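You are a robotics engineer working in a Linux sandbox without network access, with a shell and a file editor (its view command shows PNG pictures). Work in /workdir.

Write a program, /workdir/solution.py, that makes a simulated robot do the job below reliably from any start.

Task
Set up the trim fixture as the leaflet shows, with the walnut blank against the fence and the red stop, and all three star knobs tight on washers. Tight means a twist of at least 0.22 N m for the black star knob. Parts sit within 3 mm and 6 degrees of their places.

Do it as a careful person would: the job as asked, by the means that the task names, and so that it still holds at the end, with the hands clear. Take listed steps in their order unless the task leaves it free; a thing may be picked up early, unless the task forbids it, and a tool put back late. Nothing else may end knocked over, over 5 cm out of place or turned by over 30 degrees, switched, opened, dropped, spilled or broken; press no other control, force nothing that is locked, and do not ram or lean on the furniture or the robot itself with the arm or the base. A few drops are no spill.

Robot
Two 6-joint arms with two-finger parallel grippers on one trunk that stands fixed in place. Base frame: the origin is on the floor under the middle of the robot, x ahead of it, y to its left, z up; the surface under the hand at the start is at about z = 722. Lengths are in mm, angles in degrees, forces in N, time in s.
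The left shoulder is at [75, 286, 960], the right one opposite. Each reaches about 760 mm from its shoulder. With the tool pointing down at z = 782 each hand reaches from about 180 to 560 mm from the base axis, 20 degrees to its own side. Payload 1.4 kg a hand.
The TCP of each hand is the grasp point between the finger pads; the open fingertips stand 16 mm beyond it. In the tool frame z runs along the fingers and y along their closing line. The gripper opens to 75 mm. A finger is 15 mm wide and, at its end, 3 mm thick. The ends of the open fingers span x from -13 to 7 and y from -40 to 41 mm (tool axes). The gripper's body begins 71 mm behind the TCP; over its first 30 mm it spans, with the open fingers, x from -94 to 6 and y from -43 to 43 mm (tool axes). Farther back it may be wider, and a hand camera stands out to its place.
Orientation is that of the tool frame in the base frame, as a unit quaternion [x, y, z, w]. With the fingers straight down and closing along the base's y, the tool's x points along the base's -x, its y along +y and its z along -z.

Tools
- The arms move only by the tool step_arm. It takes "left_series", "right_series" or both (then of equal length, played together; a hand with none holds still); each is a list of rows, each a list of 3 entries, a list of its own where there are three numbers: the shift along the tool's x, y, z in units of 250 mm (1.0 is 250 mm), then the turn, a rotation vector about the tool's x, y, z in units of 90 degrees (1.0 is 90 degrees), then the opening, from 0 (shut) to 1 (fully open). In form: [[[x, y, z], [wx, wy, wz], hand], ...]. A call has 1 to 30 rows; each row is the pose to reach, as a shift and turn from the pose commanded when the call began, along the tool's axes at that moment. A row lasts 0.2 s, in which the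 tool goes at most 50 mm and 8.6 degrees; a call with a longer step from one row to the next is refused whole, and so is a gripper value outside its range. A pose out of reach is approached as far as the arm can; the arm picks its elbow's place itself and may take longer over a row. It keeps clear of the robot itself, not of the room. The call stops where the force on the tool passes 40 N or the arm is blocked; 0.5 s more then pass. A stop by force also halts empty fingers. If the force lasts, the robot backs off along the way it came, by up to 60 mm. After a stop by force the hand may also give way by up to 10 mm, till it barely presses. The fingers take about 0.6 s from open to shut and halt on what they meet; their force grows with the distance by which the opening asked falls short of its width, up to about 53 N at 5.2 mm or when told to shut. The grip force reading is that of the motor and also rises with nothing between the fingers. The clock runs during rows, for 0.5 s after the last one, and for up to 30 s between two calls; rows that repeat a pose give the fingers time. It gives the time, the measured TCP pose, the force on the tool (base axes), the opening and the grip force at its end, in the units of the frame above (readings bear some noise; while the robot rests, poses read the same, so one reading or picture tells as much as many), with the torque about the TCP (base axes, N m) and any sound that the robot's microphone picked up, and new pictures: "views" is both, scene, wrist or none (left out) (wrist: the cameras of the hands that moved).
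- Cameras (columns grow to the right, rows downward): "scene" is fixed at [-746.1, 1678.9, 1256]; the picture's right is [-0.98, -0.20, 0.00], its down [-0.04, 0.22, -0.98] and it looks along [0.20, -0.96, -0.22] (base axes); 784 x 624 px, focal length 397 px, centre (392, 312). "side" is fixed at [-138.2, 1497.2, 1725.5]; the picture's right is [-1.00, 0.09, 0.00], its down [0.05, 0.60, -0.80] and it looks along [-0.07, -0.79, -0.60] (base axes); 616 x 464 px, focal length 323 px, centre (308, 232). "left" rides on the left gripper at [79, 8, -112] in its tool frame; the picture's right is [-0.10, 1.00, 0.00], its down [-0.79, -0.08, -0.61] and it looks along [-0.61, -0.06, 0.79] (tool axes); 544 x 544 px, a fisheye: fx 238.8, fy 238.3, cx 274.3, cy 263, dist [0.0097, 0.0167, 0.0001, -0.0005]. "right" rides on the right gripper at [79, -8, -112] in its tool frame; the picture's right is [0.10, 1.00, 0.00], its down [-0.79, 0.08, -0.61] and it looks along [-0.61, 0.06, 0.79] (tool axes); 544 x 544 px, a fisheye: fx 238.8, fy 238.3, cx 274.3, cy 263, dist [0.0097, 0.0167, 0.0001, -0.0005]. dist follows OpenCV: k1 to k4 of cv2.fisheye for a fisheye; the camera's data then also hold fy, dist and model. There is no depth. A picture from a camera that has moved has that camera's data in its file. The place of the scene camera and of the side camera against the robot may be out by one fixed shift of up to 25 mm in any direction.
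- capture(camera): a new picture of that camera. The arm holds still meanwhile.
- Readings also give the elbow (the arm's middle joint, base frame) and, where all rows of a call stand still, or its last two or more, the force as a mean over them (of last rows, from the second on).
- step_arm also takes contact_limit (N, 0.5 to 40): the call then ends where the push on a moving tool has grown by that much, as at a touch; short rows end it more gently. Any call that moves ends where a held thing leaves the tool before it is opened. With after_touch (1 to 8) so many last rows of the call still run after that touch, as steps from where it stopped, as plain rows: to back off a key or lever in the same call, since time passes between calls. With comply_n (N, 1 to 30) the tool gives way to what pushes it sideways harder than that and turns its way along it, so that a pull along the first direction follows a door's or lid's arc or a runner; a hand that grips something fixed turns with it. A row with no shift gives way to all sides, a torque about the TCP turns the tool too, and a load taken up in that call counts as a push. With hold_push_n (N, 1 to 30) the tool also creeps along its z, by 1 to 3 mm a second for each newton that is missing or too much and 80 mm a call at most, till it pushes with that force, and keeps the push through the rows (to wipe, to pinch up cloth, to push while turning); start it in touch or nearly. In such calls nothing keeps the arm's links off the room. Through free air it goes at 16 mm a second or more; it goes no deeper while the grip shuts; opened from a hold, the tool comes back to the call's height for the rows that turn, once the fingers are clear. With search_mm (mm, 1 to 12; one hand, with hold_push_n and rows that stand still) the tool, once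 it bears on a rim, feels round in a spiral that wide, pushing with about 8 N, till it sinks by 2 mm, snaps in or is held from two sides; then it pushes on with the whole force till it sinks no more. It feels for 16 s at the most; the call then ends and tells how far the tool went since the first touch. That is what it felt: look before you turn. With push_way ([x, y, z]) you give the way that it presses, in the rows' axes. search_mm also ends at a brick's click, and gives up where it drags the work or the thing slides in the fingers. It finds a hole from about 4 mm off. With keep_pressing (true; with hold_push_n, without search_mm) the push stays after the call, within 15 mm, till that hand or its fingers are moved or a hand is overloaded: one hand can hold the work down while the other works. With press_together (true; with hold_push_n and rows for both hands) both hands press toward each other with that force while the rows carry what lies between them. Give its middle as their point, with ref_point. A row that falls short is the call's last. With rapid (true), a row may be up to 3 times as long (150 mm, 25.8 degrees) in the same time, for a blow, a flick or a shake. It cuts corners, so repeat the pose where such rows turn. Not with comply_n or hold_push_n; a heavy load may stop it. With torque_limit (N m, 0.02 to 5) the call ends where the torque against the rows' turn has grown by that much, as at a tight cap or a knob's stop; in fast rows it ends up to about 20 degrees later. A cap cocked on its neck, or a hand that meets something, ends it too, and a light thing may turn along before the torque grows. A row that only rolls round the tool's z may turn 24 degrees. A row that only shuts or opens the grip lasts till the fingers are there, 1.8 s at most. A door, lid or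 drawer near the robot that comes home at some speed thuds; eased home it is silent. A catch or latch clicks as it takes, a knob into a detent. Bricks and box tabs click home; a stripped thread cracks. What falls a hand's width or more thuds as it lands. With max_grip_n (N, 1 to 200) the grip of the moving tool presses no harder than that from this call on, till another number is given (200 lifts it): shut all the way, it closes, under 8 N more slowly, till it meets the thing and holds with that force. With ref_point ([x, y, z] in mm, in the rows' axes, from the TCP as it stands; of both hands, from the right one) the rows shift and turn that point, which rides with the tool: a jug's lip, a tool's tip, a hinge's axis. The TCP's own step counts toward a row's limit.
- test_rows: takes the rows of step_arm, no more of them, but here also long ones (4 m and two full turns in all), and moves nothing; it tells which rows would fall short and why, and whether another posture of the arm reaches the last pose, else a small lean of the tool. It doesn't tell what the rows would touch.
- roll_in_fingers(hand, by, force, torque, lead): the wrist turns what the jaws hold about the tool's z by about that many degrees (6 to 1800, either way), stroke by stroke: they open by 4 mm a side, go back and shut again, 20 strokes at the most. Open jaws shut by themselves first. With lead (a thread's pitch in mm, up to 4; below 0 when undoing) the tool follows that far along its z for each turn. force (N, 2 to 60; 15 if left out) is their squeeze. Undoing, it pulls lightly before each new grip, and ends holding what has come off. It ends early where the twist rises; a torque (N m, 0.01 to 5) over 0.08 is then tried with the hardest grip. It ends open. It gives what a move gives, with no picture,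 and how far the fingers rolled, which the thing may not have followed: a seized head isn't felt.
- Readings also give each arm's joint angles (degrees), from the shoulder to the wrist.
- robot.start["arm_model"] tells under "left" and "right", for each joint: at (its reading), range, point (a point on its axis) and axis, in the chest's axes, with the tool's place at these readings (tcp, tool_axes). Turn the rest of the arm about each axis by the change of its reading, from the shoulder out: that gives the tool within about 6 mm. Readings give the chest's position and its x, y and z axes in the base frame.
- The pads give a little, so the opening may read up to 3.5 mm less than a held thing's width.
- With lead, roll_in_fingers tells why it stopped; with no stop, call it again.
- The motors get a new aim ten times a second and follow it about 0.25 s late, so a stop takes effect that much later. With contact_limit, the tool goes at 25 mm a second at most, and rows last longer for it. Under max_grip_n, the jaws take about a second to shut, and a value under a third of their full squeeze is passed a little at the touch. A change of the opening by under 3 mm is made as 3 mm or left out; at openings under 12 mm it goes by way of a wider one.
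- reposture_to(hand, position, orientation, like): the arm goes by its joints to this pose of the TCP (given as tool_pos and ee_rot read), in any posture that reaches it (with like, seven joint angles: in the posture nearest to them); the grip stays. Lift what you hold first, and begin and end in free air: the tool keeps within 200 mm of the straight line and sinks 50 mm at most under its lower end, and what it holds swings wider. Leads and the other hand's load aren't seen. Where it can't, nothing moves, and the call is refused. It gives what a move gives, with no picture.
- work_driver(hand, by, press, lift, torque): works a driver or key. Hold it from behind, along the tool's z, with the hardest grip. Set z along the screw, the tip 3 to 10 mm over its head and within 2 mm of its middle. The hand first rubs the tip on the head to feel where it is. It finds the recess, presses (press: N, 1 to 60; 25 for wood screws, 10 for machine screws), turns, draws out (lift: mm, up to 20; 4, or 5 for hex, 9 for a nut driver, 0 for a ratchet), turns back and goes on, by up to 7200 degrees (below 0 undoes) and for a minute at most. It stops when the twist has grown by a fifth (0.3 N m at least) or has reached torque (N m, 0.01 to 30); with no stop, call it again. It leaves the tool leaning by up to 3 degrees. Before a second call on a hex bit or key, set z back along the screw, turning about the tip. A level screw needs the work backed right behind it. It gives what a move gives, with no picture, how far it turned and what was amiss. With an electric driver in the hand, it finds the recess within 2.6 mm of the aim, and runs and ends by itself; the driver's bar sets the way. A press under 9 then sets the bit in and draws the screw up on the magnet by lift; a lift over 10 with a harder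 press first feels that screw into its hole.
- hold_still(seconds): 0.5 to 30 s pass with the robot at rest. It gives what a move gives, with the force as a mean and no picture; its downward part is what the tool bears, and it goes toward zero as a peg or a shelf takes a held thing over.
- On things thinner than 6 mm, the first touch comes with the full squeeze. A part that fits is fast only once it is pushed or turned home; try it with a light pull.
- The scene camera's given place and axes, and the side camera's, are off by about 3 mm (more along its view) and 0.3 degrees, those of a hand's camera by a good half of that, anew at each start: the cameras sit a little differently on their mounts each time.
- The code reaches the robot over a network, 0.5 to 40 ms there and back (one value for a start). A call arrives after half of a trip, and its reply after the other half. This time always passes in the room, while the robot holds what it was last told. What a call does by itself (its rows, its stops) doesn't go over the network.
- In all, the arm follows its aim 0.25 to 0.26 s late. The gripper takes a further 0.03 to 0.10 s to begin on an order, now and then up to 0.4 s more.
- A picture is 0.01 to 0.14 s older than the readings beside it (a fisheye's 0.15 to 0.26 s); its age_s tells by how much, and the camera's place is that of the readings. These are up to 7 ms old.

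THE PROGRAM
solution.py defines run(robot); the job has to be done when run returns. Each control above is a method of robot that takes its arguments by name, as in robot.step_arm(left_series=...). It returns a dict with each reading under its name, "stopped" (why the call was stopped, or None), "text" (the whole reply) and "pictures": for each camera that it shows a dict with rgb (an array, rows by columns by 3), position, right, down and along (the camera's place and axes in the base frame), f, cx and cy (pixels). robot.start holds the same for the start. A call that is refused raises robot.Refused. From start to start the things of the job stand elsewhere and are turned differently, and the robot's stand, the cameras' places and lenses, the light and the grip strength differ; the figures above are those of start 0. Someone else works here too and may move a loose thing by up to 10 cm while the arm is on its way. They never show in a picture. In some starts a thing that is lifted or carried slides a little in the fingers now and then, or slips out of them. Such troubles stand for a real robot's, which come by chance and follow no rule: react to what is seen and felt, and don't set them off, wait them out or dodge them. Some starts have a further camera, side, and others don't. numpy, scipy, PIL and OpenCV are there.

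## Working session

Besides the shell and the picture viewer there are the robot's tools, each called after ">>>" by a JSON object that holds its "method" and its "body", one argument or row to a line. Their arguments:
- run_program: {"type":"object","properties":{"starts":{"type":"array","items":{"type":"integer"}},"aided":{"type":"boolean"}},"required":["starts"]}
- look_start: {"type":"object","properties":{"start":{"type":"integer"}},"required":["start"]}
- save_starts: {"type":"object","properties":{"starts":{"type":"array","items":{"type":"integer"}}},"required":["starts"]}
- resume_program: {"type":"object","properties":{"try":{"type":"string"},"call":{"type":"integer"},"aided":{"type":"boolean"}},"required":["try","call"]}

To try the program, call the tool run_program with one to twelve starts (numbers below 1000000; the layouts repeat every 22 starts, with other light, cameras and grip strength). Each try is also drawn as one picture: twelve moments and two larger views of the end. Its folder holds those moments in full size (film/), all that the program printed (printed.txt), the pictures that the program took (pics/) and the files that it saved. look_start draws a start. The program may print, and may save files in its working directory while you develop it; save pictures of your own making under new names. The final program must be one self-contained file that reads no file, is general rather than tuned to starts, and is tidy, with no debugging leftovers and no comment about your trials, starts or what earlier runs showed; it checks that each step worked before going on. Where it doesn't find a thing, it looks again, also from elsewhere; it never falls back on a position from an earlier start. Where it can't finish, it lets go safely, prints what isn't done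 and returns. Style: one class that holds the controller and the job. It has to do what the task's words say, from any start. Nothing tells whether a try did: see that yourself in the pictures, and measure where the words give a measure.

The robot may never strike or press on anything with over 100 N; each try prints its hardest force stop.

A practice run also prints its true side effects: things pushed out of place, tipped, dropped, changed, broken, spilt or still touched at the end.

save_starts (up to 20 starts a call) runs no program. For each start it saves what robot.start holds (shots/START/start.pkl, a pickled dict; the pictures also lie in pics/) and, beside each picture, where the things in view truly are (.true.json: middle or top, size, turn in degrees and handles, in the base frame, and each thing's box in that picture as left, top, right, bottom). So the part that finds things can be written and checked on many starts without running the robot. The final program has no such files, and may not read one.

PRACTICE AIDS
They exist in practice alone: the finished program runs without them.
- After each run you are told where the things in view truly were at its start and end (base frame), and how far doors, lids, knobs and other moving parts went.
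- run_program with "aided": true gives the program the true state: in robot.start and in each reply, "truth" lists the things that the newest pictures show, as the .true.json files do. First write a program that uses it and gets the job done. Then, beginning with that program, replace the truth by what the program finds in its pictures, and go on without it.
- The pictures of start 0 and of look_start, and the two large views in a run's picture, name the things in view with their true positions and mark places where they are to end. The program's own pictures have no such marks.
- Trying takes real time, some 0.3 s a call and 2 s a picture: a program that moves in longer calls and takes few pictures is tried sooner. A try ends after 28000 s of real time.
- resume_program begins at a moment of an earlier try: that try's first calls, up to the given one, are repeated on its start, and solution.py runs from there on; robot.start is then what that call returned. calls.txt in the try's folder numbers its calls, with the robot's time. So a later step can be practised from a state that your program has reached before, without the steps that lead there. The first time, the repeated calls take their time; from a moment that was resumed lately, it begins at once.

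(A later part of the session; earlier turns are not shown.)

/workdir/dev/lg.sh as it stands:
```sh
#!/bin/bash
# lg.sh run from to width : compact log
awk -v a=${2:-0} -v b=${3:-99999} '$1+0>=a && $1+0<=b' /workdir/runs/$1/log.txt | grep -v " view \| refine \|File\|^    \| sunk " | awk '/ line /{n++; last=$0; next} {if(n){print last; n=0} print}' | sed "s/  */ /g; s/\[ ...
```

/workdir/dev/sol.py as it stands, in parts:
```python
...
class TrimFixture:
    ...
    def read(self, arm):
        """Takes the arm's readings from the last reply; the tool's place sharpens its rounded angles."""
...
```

View /tmp/a.png

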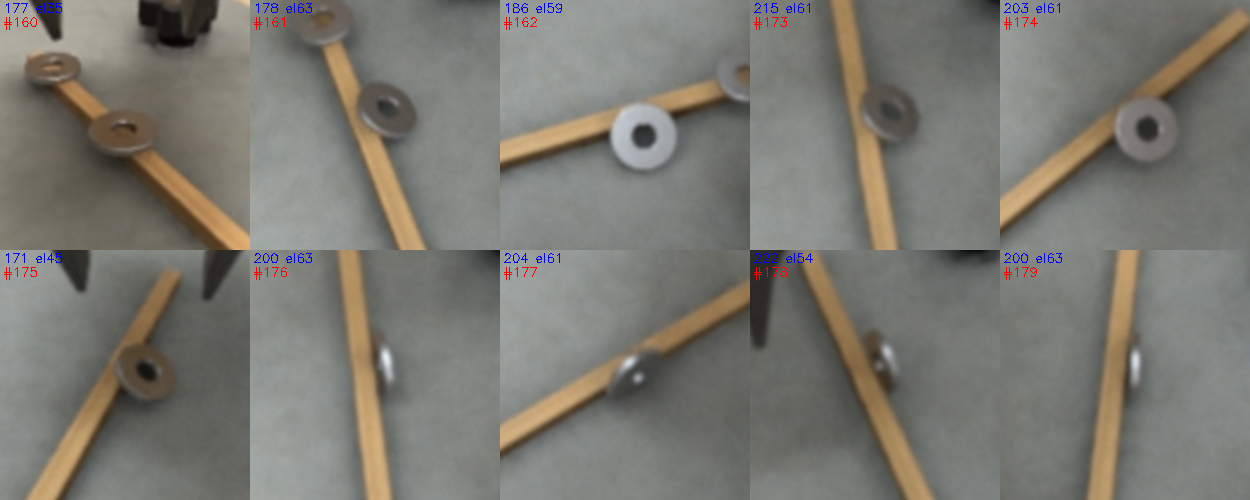

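```bash
cd /workdir/dev; cat > t41.py <<'EOF'
import glob,re,numpy as np
num=lambda s:[float(x) for x in re.findall(r'-?\d+\.?\d*',s)]
G={}
for f in sorted(glob.glob('/workdir/runs/02[1245]*/log.txt')):
    run=f.split('/')[-2]; L=open(f).read().split('\n'); kind=None
    for i,l in enumerate(L):
        if ' hover ' in l: kind=l.split()[2]; h=L[i+1]
        if ' gripped ' in l:
            v=num(l.split('gripped')[1]); G.setdefault(kind,[]).append(v)
            if np.abs(v[1:4]).max()>2: print('  off',run,kind,v)
        if 'MISHAP' in l and ('left the tool' in l or 'slipped' in l):
            nx=next((x for x in L[i:] if 'hover-truth' in x),'')
            last=[x for x in L[:i] if not re.search(' view | refine ',x)][-1]
            print(run,kind,l.split('row')[-1][:3],'after:',last[:22],'| from',h.split('TRUE')[-1][3:40],'-> ',nx.split('TRUE')[-1][3:44])
for k,v in G.items():
    v=np.array(v); print(k,len(v),'width',np.percentile(v[:,0],[5,50,95]).round(1),'z',np.percentile(v[:,3],[1,10,50,90,99]).round(1))
EOF
python3 t41.py; cd ..; dev/lg.sh 025_start289 520 720 150 | grep -v "hover\|seat-truth" | grep -B22 -A14 MISHAP | cut -c1-110
```

```text
  off 021_start220 stop [43.2, 4.0, -1.8, 0.1, -0.1, -0.5, 0.1]
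  off 021_start229 pin [8.7, 0.8, -0.0, 2.2, -0.3, 0.1, -0.1]
  off 021_start240 washer [22.4, 4.0, 0.8, 3.1, 0.3, -0.0, 0.2]
  off 022_start243 washer [22.4, 1.5, -1.4, 2.5, -0.2, -0.6, 0.0]
  off 022_start243 knob [34.2, 1.2, -1.8, 2.7, -0.5, 0.2, -0.0]
  off 022_start244 pin [8.6, 2.0, -0.3, 2.9, -0.2, -0.3, 0.3]
022_start244 featherboard  9  after: 302 gripped 58.3 [-0.8 | from [27.0, 387.0, 20.0], -136.0, 0, {}) ->  [26.0, 382.0, 20.0], -130.0, 0, {})
  off 022_start245 pin [8.6, 2.4, -0.1, 2.1, 0.0, -0.7, 0.4]
022_start245 pin  9  after: 47 gripped 8.6 [ 2.4 - | from [-85.0, -323.0, 37.0], -90.0, 0, {}) ->  [-85.0, -367.0, 37.0], -90.0, 0, {})
  off 022_start245 blank [11.0, -1.1, -0.5, -2.1, -0.6, 0.1, 0.2]
  off 022_start247 pin [8.6, -3.0, 2.1, -5.1, 0.4, 0.8, 0.1]
  off 022_start247 stop [42.8, -2.5, -1.4, -6.6, -0.6, 0.5, -0.4]
022_start247 knob  4  after: 812 knob 0.29 [ 0.   0 | from [97.0, -318.0, 24.0], 6.0, 0, {}) ->  [-13.0, -355.0, 24.0], -86.0, 0, {})
  off 022_start250 pin [8.7, 1.5, -2.7, 3.8, -0.3, -0.7, 0.3]
022_start251 knob  7  after: 748 knob 0.36 [-0.1 -0 | from [-209.0, -187.0, 12.0], -15.0, 0, {}) ->  [6.0, -394.0, 24.0], -44.0, 0, {})
022_start251 knob  8  after: 763 knob 0.4 [  0.2  - | from [-209.0, -187.0, 12.0], -15.0, 0, {}) ->  [6.0, -394.0, 24.0], -44.0, 0, {})
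022_start251 knob  6  after: 776 knob 0.38 [ 0.2 -0 | from [-209.0, -187.0, 12.0], -15.0, 0, {}) ->  [6.0, -394.0, 24.0], -44.0, 0, {})
  off 022_start256 pin [8.6, -0.2, 1.2, -2.9, 0.6, -0.0, 0.3]
  off 022_start256 fence [29.8, -1.0, 1.8, -13.2, 0.5, 0.3, -0.1]
  off 022_start256 stop [43.4, 9.2, -1.1, 2.9, 0.3, -1.1, 0.1]
  off 022_start256 stop [43.5, 8.5, 0.6, 2.1, 0.6, -2.3, 0.4]
  off 022_start256 stop [43.0, -2.2, 1.6, -3.3, 0.5, 1.0, 0.1]
  off 022_start256 washer [22.6, 1.0, -1.1, 2.6, -0.3, -0.3, -0.1]
  off 022_start256 knob [39.0, -2.5, 3.7, -3.5, 0.6, 0.4, -0.1]
  off 024_start269 fence [30.0, -0.0, -0.5, -12.2, 0.0, 0.2, 0.5]
024_start269 blank  8  after: 254 gripped 11.1 [0.8  | from [0.0, 265.0, 22.0], 0.0, 0, {}) ->  [-1.0, 264.0, 22.0], -1.0, 0, {})
024_start274 featherboard  9  after: 291 gripped 58.3 [-0.3 | from [-38.0, 372.0, 20.0], -47.0, 0, {}) ->  [-38.0, 372.0, 20.0], -47.0, 0, {})
  off 024_start277 fence [29.4, 1.1, -2.5, -2.7, -0.3, -0.8, -0.3]
  off 024_start278 fence [21.4, -0.4, -1.3, -25.9, -2.3, -1.0, 0.2]
  off 024_start278 fence [21.4, -1.4, -0.4, -26.4, -2.4, -1.0, 0.1]
  off 024_start278 fence [21.4, -2.9, 0.1, -26.0, -2.4, -0.2, 0.7]
  off 024_start278 fence [21.4, -1.5, -2.2, -25.8, -2.4, -1.0, 0.4]
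  off 024_start278 fence [21.8, -0.1, -2.1, -25.4, -2.0, -1.6, -0.5]
  off 024_start278 fence [21.8, -1.5, -0.7, -25.7, -2.1, -0.8, 0.6]
  off 024_start278 fence [21.4, -1.4, -0.6, -26.2, -2.3, -0.8, 0.8]
  off 024_start281 pin [8.6, 2.5, 1.6, -0.4, 0.3, -0.3, 0.0]
  off 024_start281 washer [22.4, 2.1, -1.4, 3.1, -0.3, -0.3, -0.1]
025_start288 stop  8  after: 85 gripped 69.7 [ 0.5  | from [142.0, -57.0, 20.0], -179.0, 0, {}) ->  [157.0, -88.0, 20.0], 0.0, 180, {})
  off 025_start288 blank [11.2, 3.0, 0.3, 2.0, -0.0, -0.6, 0.2]
  off 025_start297 pin [8.5, -1.5, 1.7, -3.5, 0.8, 0.6, -0.1]
025_start297 knob  9  after: 659 gripped 34.0 [ 0.7 | from [11.0, -412.0, 13.0], -62.0, 5, {}) ->  [7.0, -440.0, 17.0], 10.0, 90, {})
025_start300 stop  8  after: 366 lean 0.0 2 | from [-221.0, -127.0, 8.0], -150.0, 0, {}) ->  [-132.0, -176.0, 20.0], 47.0, 180, {})
025_start300 knob  9  after: 613 gripped 39.3 [ 0.8 | from [-179.0, -194.0, 15.0], -138.0, 53, { ->  [-35.0, -335.0, 24.0], 57.0, 0, {})
  off 025_start305 pin [8.8, 1.2, -1.8, 6.3, -0.4, -0.7, -0.1]
  off 025_start306 pin [8.7, 2.3, 0.9, -0.1, 0.3, -0.4, 0.1]
  off 025_start306 washer [0.0, -1.8, 0.6, -4.7, 0.2, 0.7, -0.3]
  off 025_start306 washer [11.5, -0.2, -6.6, -3.0, -1.0, 0.3, 1.9]
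stop 84 width [42.9 43.2 69.8] z [-3.9 -1.  -0.1  0.8  2.2]
pin 92 width [8.5 8.6 8.8] z [-3.6 -1.1 -0.2  1.1  4. ]
fence 57 width [21.4 29.6 29.7] z [-26.3 -25.5  -0.4   0.6   1. ]
blank 39 width [10.9 11.  11.2] z [-1.8 -1.  -0.3  0.8  1.9]
featherboard 44 width [58.1 58.3 58.5] z [-1.4 -0.9 -0.   0.9  1.2]
washer 107 width [21.7 22.4 22.7] z [-2.9 -1.   0.1  1.1  3.1]
knob 164 width [33.8 34.  39.2] z [-1.5 -0.8 -0.1  0.9  1.2]
```

```bash
cd /workdir; ls; wc -l src/*.py
```

```text
build.py
dev
mont.py
pics
runs
shots
solution.py
src
src_after024
start0
tab.py
  234 src/00_head.py
   40 src/10_init.py
  109 src/20_kin.py
  145 src/30_motion.py
  274 src/40_vision.py
  153 src/45_find.py
  179 src/50_plan.py
   38 src/60_handle.py
  199 src/62_parts.py
  133 src/63_press.py
   89 src/65_knob.py
  167 src/70_job.py
    3 src/90_run.py
 1763 total
```

```bash
cd /workdir; cat src/00_head.py src/10_init.py src/20_kin.py
```

```text
"""Sets up the trim fixture with two soft arms, guided by their hand cameras.

Lengths are in mm, angles in degrees and poses are 4 x 4 matrices. All planning is done in the
frame of the parts board: its origin lies on the table under the board's middle, x points away
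from the robot and z up. Where the board stands, and how far each arm is from its readings, is
learnt from the pictures while the job goes on.
"""
from types import SimpleNamespace as Record

import cv2
import numpy as np
from scipy.optimize import linprog
from scipy.spatial import ConvexHull
from scipy.spatial.transform import Rotation

X, Y, Z = np.eye(3)
DOWN = np.diag([-1.0, 1.0, -1.0])


def unit(v):
    return v / (np.linalg.norm(v, axis=-1, keepdims=True) + 1e-12)


def turn(vector):
    """Rotation matrices for rotation vectors."""
    vector = np.asarray(vector, float)
    flat = Rotation.from_rotvec(vector.reshape(-1, 3), degrees=True).as_matrix()
    return flat.reshape(vector.shape[:-1] + (3, 3))


def frame(place=(0, 0, 0), rotation=np.eye(3)):
    place, rotation = np.asarray(place, float), np.asarray(rotation, float)
    pose = np.zeros(np.broadcast_shapes(place.shape[:-1], rotation.shape[:-2]) + (4, 4))
    pose[..., :3, :3], pose[..., :3, 3], pose[..., 3, 3] = rotation, place, 1
    return pose


def carry(pose, points):
    """Points of a frame, as seen from outside it."""
    points = np.asarray(points, float)
    origin = pose[..., :3, 3] if points.ndim == 1 else pose[..., None, :3, 3]
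    return points @ np.swapaxes(pose[..., :3, :3], -1, -2) + origin


def nudge(pose, step):
    """The pose shifted by step[:3] and turned about its own origin by step[3:]."""
    step = np.asarray(step, float)
    return frame(pose[..., :3, 3] + step[..., :3], turn(step[..., 3:]) @ pose[..., :3, :3])


def between(start, goal):
    """The step that nudges one pose into another."""
    rotation = goal[..., :3, :3] @ np.swapaxes(start[..., :3, :3], -1, -2)
    vector = Rotation.from_matrix(rotation.reshape(-1, 3, 3)).as_rotvec(degrees=True)
    shift = goal[..., :3, 3] - start[..., :3, 3]
    return np.concatenate([shift, vector.reshape(shift.shape)], -1)


def raised(pose, height):
    return frame((0, 0, height)) @ pose


def swung(pose, pivot, vector):
    """The pose turned about a point, by each of these rotation vectors."""
    return frame(pivot, turn(vector)) @ frame(-pivot) @ pose


def spread(*deviations):
    """The covariance of independent errors."""
    return np.diag(np.hstack(deviations).astype(float) ** 2)


def oblong(x0, x1, y0, y1):
    return np.array([(x0, y0), (x1, y0), (x1, y1), (x0, y1)], float)


def circle(radius, middle=(0, 0), count=24):
    angle = np.arange(count) * 2 * np.pi / count
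    return np.c_[np.cos(angle), np.sin(angle)] * np.reshape(radius, (-1, 1)) + middle


def extruded(outline, low, high):
    return np.vstack([np.c_[outline, np.full(len(outline), z)] for z in (low, high)])


def convex(points):
    hull = ConvexHull(points)
    return Record(corners=hull.points[hull.vertices], planes=np.unique(hull.equations.round(6), axis=0))


def shape(prisms, holes=(), pieces=None, **more):
    """A body of upright prisms (outline, low, high) with holes (x, y, radius) and convex pieces."""
    pieces = [convex(extruded(*prism)) for prism in pieces or prisms]
    corners = np.vstack([piece.corners for piece in pieces])
    return Record(prisms=prisms, holes=holes, pieces=pieces, corners=corners,
                  radius=np.linalg.norm(corners, axis=1).max(), **more)


def bar(length, width, height, **more):
    cuts = np.linspace(-length / 2, length / 2, 5)
    sides, ends = (-width / 2, width / 2), (-height / 2, height / 2)
    return shape([(oblong(cuts[0], cuts[-1], *sides), *ends)],
                 pieces=[(oblong(a, b, *sides), *ends) for a, b in zip(cuts, cuts[1:])], **more)


TABLE_HEIGHT = 722.0
BOARD_TOP, PLATE_TOP, STUD_TOP = 12.0, 28.9, 61.5
PIN_HOLES = [(12.7, 100.1), (12.7, -100.1)]
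STUDS = [(-59.4, 80.2), (-59.4, -9.9), (-51.4, -112.2)]
STAR = circle(17.25 + 2.75 * np.cos(np.arange(48) * np.pi / 4), count=48)
COMB = np.array([(-75, 3.5), (62, 3.5), (75, 29.5), (-62, 29.5)])
SHAPES = {
    'board': shape([(oblong(-160, 160, -400, 400), 0, BOARD_TOP)]),
    'plate': shape([(oblong(-104.6, 35, -150, 150), BOARD_TOP, PLATE_TOP)], [(*at, 5.3) for at in PIN_HOLES]),
    'stud': shape([(circle(4), PLATE_TOP, STUD_TOP - 1)]),
    'pin block': shape([(oblong(-13.7, 13.7, -35.7, 35.7), BOARD_TOP, 26)]),
    'washer rail': shape([(oblong(-74.8, 74.8, -4, 4), BOARD_TOP, 20)]),
    'pin': shape([(circle(5), -24.6, 24.6)], mass=0.033),
    'fence': bar(280, 30, 30, holes=[(100, 0, 5.3), (-100, 0, 5.3)], mass=0.17),
    'stop': shape([(oblong(-21.75, 21.75, -34.75, 34.75), -7.8, 7.8)], [(0, -13, 4.4)], mass=0.05),
    'blank': bar(220, 12, 20, mass=0.035),
    'featherboard': shape([(np.vstack([oblong(-75, 75, -29.5, 3.5)[:3], COMB[[1, 2, 3, 0]]]), -8, 8)],
                          [(45, -14.6, 4.6), (-45, -14.6, 4.6)],
                          [(oblong(-75, 75, -29.5, 3.5), -8, 8), (COMB, -8, 8)], mass=0.12),
    'washer': shape([(circle(12), -1.5, 1.5)], [(0, 0, 4.5)], mass=0.009),
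    'knob': shape([(circle(9.5), -12, -1), (STAR, -1, 12)], [(0, 0, 4)],
                  [(circle(9.5), -12, -1), (STAR[4::8], -1, 12)]
                  + [(STAR[(np.r_[-3:4, 21:28] + first) % 48], -1, 12) for first in (0, 8, 16)], mass=0.025),
}
FIXED = [('board', (0, 0)), ('plate', (0, 0)), ('pin block', (-85, -345)), ('washer rail', (-30, -262))]
FIXED += [('stud', at) for at in STUDS]

COUNTS = {'featherboard': 1, 'stop': 1, 'fence': 1, 'blank': 1, 'knob': 3, 'pin': 2, 'washer': 3}
PIN_SEATS = [frame((*at, 42)) for at in PIN_HOLES]
SEATS = {'pin': PIN_SEATS,
         'fence': [frame((12.7, 0.5, PLATE_TOP + 15), turn(90 * Z))],
         'stop': [frame((-38.4, -112.2, PLATE_TOP + 8), turn(-90 * Z))],
         'blank': [frame((-8.3, 19.8, PLATE_TOP + 10), turn(90 * Z))],
         'featherboard': [frame((-45.1, 35.2, PLATE_TOP + 8), turn(-90 * Z))],
         'washer': [frame((*at, PLATE_TOP + 17.5)) for at in STUDS],
         'knob': [frame((*at, PLATE_TOP + 31)) for at in STUDS]}
BESIDE_FENCE = frame((-11, 9, 0))
HOLDERS = {'pin': [frame((-85, y, 37)) for y in (-323, -367)] + PIN_SEATS,
           'washer': [frame((x, -262, 21.5)) for x in (-85, -30, 25)]}
LEAST_LIKENESS = {'featherboard': 0.25, 'stop': 0.25, 'fence': 0.2, 'blank': 0.2, 'knob': 0.18, 'pin': 0.18,
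                  'washer': 0.33}

TABLE = np.array([(-390, -515), (260, 650)])
LEAFLET_FOOT = 172
LEAFLET = [np.array([(LEAFLET_FOOT + z / 1.45, y + side, z) for z in (0, 60, 280) for side in (0, 40)])
           for y in range(-220, 220, 40)]
SHELF = extruded(oblong(-90, 175, -440, 440), 800, 865)
RELIEF_MIDDLE = np.array([450, 700])


def resting(kind, *tilts):
    """The poses in which a part lies on the level z = 0 after these turns."""
    rotations = turn(np.array(tilts, float))
    return [frame((0, 0, -(SHAPES[kind].corners @ rotation[2]).min()), rotation) for rotation in rotations]


ROUND = ('pin', 'washer', 'knob')
HALF_TURNS = turn(180 * np.vstack([np.zeros(3), Y, X, Z]))
ROUND_TURNS = (turn(np.arange(0, 180, 15)[:, None] * Z)[:, None] @ HALF_TURNS).reshape(-1, 3, 3)
EQUAL_TURNS = {'pin': ROUND_TURNS, 'washer': ROUND_TURNS, 'knob': turn(np.arange(0, 360, 60)[:, None] * Z),
               'fence': HALF_TURNS, 'blank': HALF_TURNS, 'stop': HALF_TURNS[:2], 'featherboard': HALF_TURNS[:1]}
RESTS = {'pin': resting('pin', 0 * X, 90 * Y), 'washer': resting('washer', 0 * X),
         'knob': resting('knob', 0 * X, 53 * X, 90 * X, 180 * X), 'fence': resting('fence', 0 * X, 90 * X),
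         'blank': resting('blank', 0 * X, 90 * X), 'stop': resting('stop', 0 * X),
         'featherboard': resting('featherboard', 0 * X)}
USUAL_REST = {kind: rests[int(kind == 'pin')] for kind, rests in RESTS.items()}

# Grips: the turn of the closing line from the part's y, the width, the point held, and a cost.
GRIPS = {'pin': [(0, 10, (0, 0, 15), 0)],
         'washer': [(0, 24, (0, 0, 0), 0)],
         'knob': [(0, 35, (0, 0, 5.5), 0), (90, 40, (0, 0, 5.5), 0.5)],
         'fence': [(0, 30, (x, 0, 2), (x / 35) ** 2) for x in range(-60, 61, 15)],
         'blank': [(0, 12, (x, 0, 1), (x / 60) ** 2) for x in range(-80, 81, 20)],
         'stop': [(90, 44, (0, y, 2), (y / 24) ** 2) for y in range(-24, 25, 12)]
         + [(0, 70, (x, 0, 2), 3 + (x / 12) ** 2) for x in (-12, 0, 12)],
         'featherboard': [(0, 59, (x, 0, 2), (x / 30) ** 2) for x in range(-45, 46, 15)]}
# Where on the pads that point may lie: tool x and z, and a cost.
PADS = {'pin': [(-1, 5, 0)], 'washer': [(0, 11.5, 0), (0, 14.3, 1), (4, 14.5, 1.5), (-5, 14.5, 1.5)],
        'knob': [(-0.5, 9, 0), (0, 12.5, 0.7)], 'fence': [(-2, 3, 0)], 'blank': [(-1, 8, 0)],
        'stop': [(-0.5, 9, 0), (0, 11, 0.3)], 'featherboard': [(-0.5, 9, 0), (0, 11, 0.3)]}

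# Colours, as soft bounds on sums of log(R/B), log(R/G) and log brightness, all against the board's grey,
# and of log brightness against what lies around.
TINTS = {'stop': [((0, 1, 0, 0), 0.42, 9, 0.1), ((-0.6, 1, 0, 0), 0.05, 9, 0.05)],
         'featherboard': [((1, 0, 0, 0), 0.8, 9, 0.15), ((-0.09, 1, 0, 0), -9, 0.165, 0.025)],
         'fence': [((1, 0, 0, 0), 0.26, 1.1, 0.22), ((-0.36, 1, 0, 0), -9, 0.085, 0.025),
                   ((1.5, 0, 1, 0), -0.1, 9, 0.2)],
         'blank': [((0, 1, 0, 0), 0.08, 0.6, 0.04), ((-0.36, 1, 0, 0), 0.075, 0.25, 0.025),
                   ((1.2, 0, 1, 0), -9, 0.6, 0.1)],
         'pin': [((1, 0, 0, 0), 0.8, 9, 0.1), ((-0.09, 1, 0, 0), 0.09, 0.45, 0.03), ((0, 0, 1, 0), -1.3, 9, 0.2)],
         'knob': [((0, 0, 0, 1), -9, -0.45, 0.25), ((1, 0, 0, 0), -9, 0.4, 0.1)]}

# How a part goes on: its heights over the seat where it enters and where it is let go,
# and how many mm a degree of its turn matters.
FITS = {'pin': (12, 0, 0.02), 'fence': (38, 2, 1.8), 'stop': (33, 2, 0.5), 'blank': (0, 0, 0.7),
        'featherboard': (33, 19, 0.9), 'washer': (17, 5, 0.02), 'knob': (14, 7.4, 0.02)}
LEANS = {'fence': np.arange(6)}
HOLE_PLAY = 0.8
JAW_ROOM = 6
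PITCH = 1.25
TIGHT = 0.5
CARRY_COST = 3
LEAN_COST = 2.3
RELAY_COST = {'pin': 6}

# Cuts through a finger, from its tip back: tool z, the span in x, and the span in y from its pad.
FINGER = [(16, -8, 7, 0, 3), (-12, -36, 8, 0, 5), (-55, -84, 11, 0, 23), (-71, -95, 11, 0, 24)]
HAND = [(oblong(-94, 8, -44, 44), -101, -68), (circle(30, (-44, 0), 12), -215, -101),
        (oblong(-150, -70, -32, 32), -220, -150)]
CAMERA_BODY = carry(frame((79, 0, -112), turn(-38 * Y)), extruded(oblong(-15, 15, -24, 24), -28, 2))

JOINTS = [0, 1, 3, 4, 5, 6]
STIFFNESS = np.radians([80, 80, 80, 10, 10, 10])
SHOULDER = np.eye(6)[1]
LEAST_BEND = 22
FRICTION = np.array([0.45, 1.4, 0.8, 0.85, 0.8, 0.75])
PULSE_START = np.array([0.62, 1.8, 1.05, 0.95, 1.0, 0.88])
PULSE_GAIN = np.array([0.8, 0.9, 0.9, 0.65, 0.7, 0.75])
PULSE_EFFORT = np.array([0.2, 0.35, 0.35, 0.02, 0.02, 0.02])
JOINT_SETS = np.arange(1, 64)[:, None] >> np.arange(6) & 1

# An arm's hidden errors, where they lie in its estimate, and how large they may be.
OFFSET, SAG, SCALE, STAND, MOUNT, LOCAL = (slice(start, start + 6) for start in range(0, 36, 6))
LOCAL_ERROR = spread([0.8] * 3, [0.25] * 3)
HIDDEN_ERROR = spread([2.0] * 6, [0, 0.15, 0.25, 0.6, 0.6, 0.6], [0.5] * 6, [25, 25, 6, 0.4, 0.4, 2],
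                      [1.3] * 3, [0.15] * 3, np.sqrt(np.diag(LOCAL_ERROR)))
BOARD_SLIP = spread([0] * 18, [15, 25, 0, 0, 0, 2.5], [0] * 12)


class Mishap(Exception):
    """A step did not go as it should."""


class TrimFixture:
    """The controller of both arms and the job that they do."""

    def __init__(self, robot):
        self.robot = robot
        self.reply = robot.start
        self.random = np.random.default_rng(0)
        self.arms = [self.new_arm(name) for name in ('left', 'right')]
        self.fixed = [self.new_thing(kind, frame((*at, 0))) for kind, at in FIXED]
        self.parts = []
        self.failed_picks = []
        self.hand_clouds = {}

    def new_arm(self, name):
        start = self.robot.start
        model = start['arm_model'][name]
        chest = frame(start['chest position'], np.transpose(start['chest axes']))
        home = frame(model['tcp'], Rotation.from_matrix(np.transpose(model['tool_axes'])).as_matrix())
        arm = Record(name=name, side=1 if name == 'left' else -1, home=chest @ home,
                     at=np.array(model['at'])[JOINTS], limits=np.array(model['range'])[JOINTS].T,
                     points=carry(chest, np.array(model['point'])[JOINTS]),
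                     axes=unit(np.array(model['axis'])[JOINTS] @ chest[:3, :3].T),
                     stand=frame(), hidden=np.zeros(36), doubt=HIDDEN_ERROR.copy(),
                     pulse=np.tile(PULSE_START, (2, 1)), opening=75.0, held=None)
        self.read(arm)
        arm.seen_at = arm.joints
        arm.aim = self.forward(arm, arm.joints).pose
        picture = start['pictures'][name]
        axes = np.transpose([picture['right'], picture['down'], picture['along']])
        arm.mount = np.linalg.inv(arm.aim) @ frame(picture['position'], Rotation.from_matrix(axes).as_matrix())
        return arm

    @staticmethod
    def new_thing(kind, pose):
        return Record(kind=kind, shape=SHAPES[kind], pose=pose, placed=False, tries=0)

    # Kinematics

    @staticmethod
    def forward(arm, joints, stand=frame()):
        """The tool's pose and Jacobian and the joints' points and axes, for any stack of angles."""
        steps = turn((joints - arm.at)[..., None] * arm.axes)
        links = frame(arm.points - (steps @ arm.points[..., None])[..., 0], steps)
        chain, points, axes = stand, [], []
        for index in range(6):
            chain = chain @ links[..., index, :, :]
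            points.append(carry(chain, arm.points[index]))
            axes.append(chain[..., :3, :3] @ arm.axes[index])
        pose, points, axes = chain @ arm.home, np.stack(points, -2), np.stack(axes, -2)
        sweep = np.radians(np.cross(axes, pose[..., None, :3, 3] - points))
        return Record(pose=pose, points=points, axes=axes,
                      jacobian=np.swapaxes(np.concatenate([sweep, axes], -1), -1, -2))

    @staticmethod
    def torques(state, place, force, first=6):
        """What a force at a place asks of the first so many joints, in N m."""
        moments = np.cross(place[..., None, :] - state.points, force) / 1000
        return (moments * state.axes).sum(-1) * (np.arange(6) < first)

    def bending(self, arm, joints):
        """How far the true joint angles lie from their readings, and the terms that make that up."""
        state = self.forward(arm, joints)
        points = np.moveaxis(state.points, -2, 0)
        masses = [(1.0, (points[1] + points[2]) / 2, 2), (0.9, (points[2] + points[3]) / 2, 3),
                  (0.5, points[4], 5), (0.8, carry(state.pose, (-44, 0, -100)), 6)]
        load = sum(self.torques(state, place, -9.81 * mass * Z, first) for mass, place, first in masses)
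        travel = (joints - (0, 50, 65, 55, 90, 0)) / 60
        return arm.hidden[OFFSET] + arm.hidden[SAG] * load + arm.hidden[SCALE] * travel, load, travel

    def stickiness(self, arm, joints):
        """Each joint's friction against its usual one; the shoulder's grows with its load."""
        return 1 + SHOULDER * (0.075 * np.abs(self.bending(arm, joints)[1]) - 0.7)

    def state(self, arm, joints=None):
        """Where the arm truly is on the board at these readings, as far as that is known."""
        joints = arm.joints if joints is None else joints
        state = self.forward(arm, joints + self.bending(arm, joints)[0], self.stand(arm))
        state.pose = nudge(state.pose, arm.hidden[LOCAL])
        return state

    @staticmethod
    def stand(arm):
        return nudge(arm.stand, arm.hidden[STAND])

    def base(self, arm):
        return carry(self.stand(arm), arm.points[0])

    def tool(self, arm):
        return self.state(arm).pose

    def camera(self, arm):
        return self.tool(arm) @ nudge(arm.mount, arm.hidden[MOUNT])

    def inverse(self, arm, poses, near=None):
        """The readings that bring the tool to these poses, and how many degrees of room they leave."""
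        stand, poses = self.stand(arm), nudge(poses, -arm.hidden[LOCAL])
        if near is None:
            local = np.linalg.inv(stand) @ poses
            wrist = carry(local, (-44, 0, -160)) - arm.points[0]
            bearing = np.degrees(np.arctan2(wrist[..., 1], wrist[..., 0]))
            heading = np.degrees(np.arctan2(-local[..., 0, 1], local[..., 1, 1]))
            near = np.zeros(poses.shape[:-2] + (6,)) + (0, 55, 70, 55, 90, 0)
            near[..., 0], near[..., 5] = -arm.side * bearing, arm.side * ((heading - bearing + 180) % 360 - 180)
        joints = np.array(np.broadcast_to(near, poses.shape[:-2] + (6,)))
        low, high = arm.limits + self.bending(arm, arm.joints)[0]
        low[2] = 28
        weights = np.array([1, 1, 1, 4, 4, 4])
        for _ in range(14):
            state = self.forward(arm, joints, stand)
            error = between(state.pose, poses) * weights
            if np.abs(error).max() < 0.01:
                break
            slope = state.jacobian * weights[:, None]
            back = np.swapaxes(slope, -1, -2)
            step = np.linalg.solve(back @ slope + 0.003 * np.eye(6), back @ error[..., None])[..., 0]
            joints = np.clip(joints + step / np.maximum(1, np.abs(step).max(-1, keepdims=True) / 25), low, high)
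        room = np.minimum(joints - low, high - joints)
        room = np.minimum(room.min(-1), np.maximum(room[..., 2] - 7, 0))
        room = np.where(np.abs(error).max(-1) < 0.3, room, -1)
        return joints - self.bending(arm, joints - self.bending(arm, joints)[0])[0], room

    def camera_slope(self, arm):
        """How the camera's pose changes with each of the arm's hidden errors."""
        state, stand, camera = self.state(arm), self.stand(arm), self.camera(arm)
        _, load, travel = self.bending(arm, arm.joints)

        def about(pivot, axes):
            lever = np.radians(np.cross(axes.T, camera[:3, 3] - pivot).T)
            return np.block([[axes, lever], [np.zeros((3, 3)), axes]])

        at_tool = about(state.pose[:3, 3], np.eye(3))
        by_joint = at_tool @ state.jacobian
        return np.hstack([by_joint, by_joint * load, by_joint * travel, about(stand[:3, 3], np.eye(3)),
                          about(camera[:3, 3], state.pose[:3, :3]), at_tool])

    @staticmethod
    def forget(arm):
        """Lets the local part of the arm's error fade with the way gone since its last picture."""
        kept = np.ones(36)
        kept[LOCAL] = 0.9 * np.exp(-np.abs(arm.joints - arm.seen_at).max() / 30)
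        arm.hidden = arm.hidden * kept
        arm.doubt = arm.doubt * np.outer(kept, kept)
        arm.doubt[LOCAL, LOCAL] += LOCAL_ERROR * (1 - kept[-1] ** 2)
        arm.seen_at = arm.joints
```

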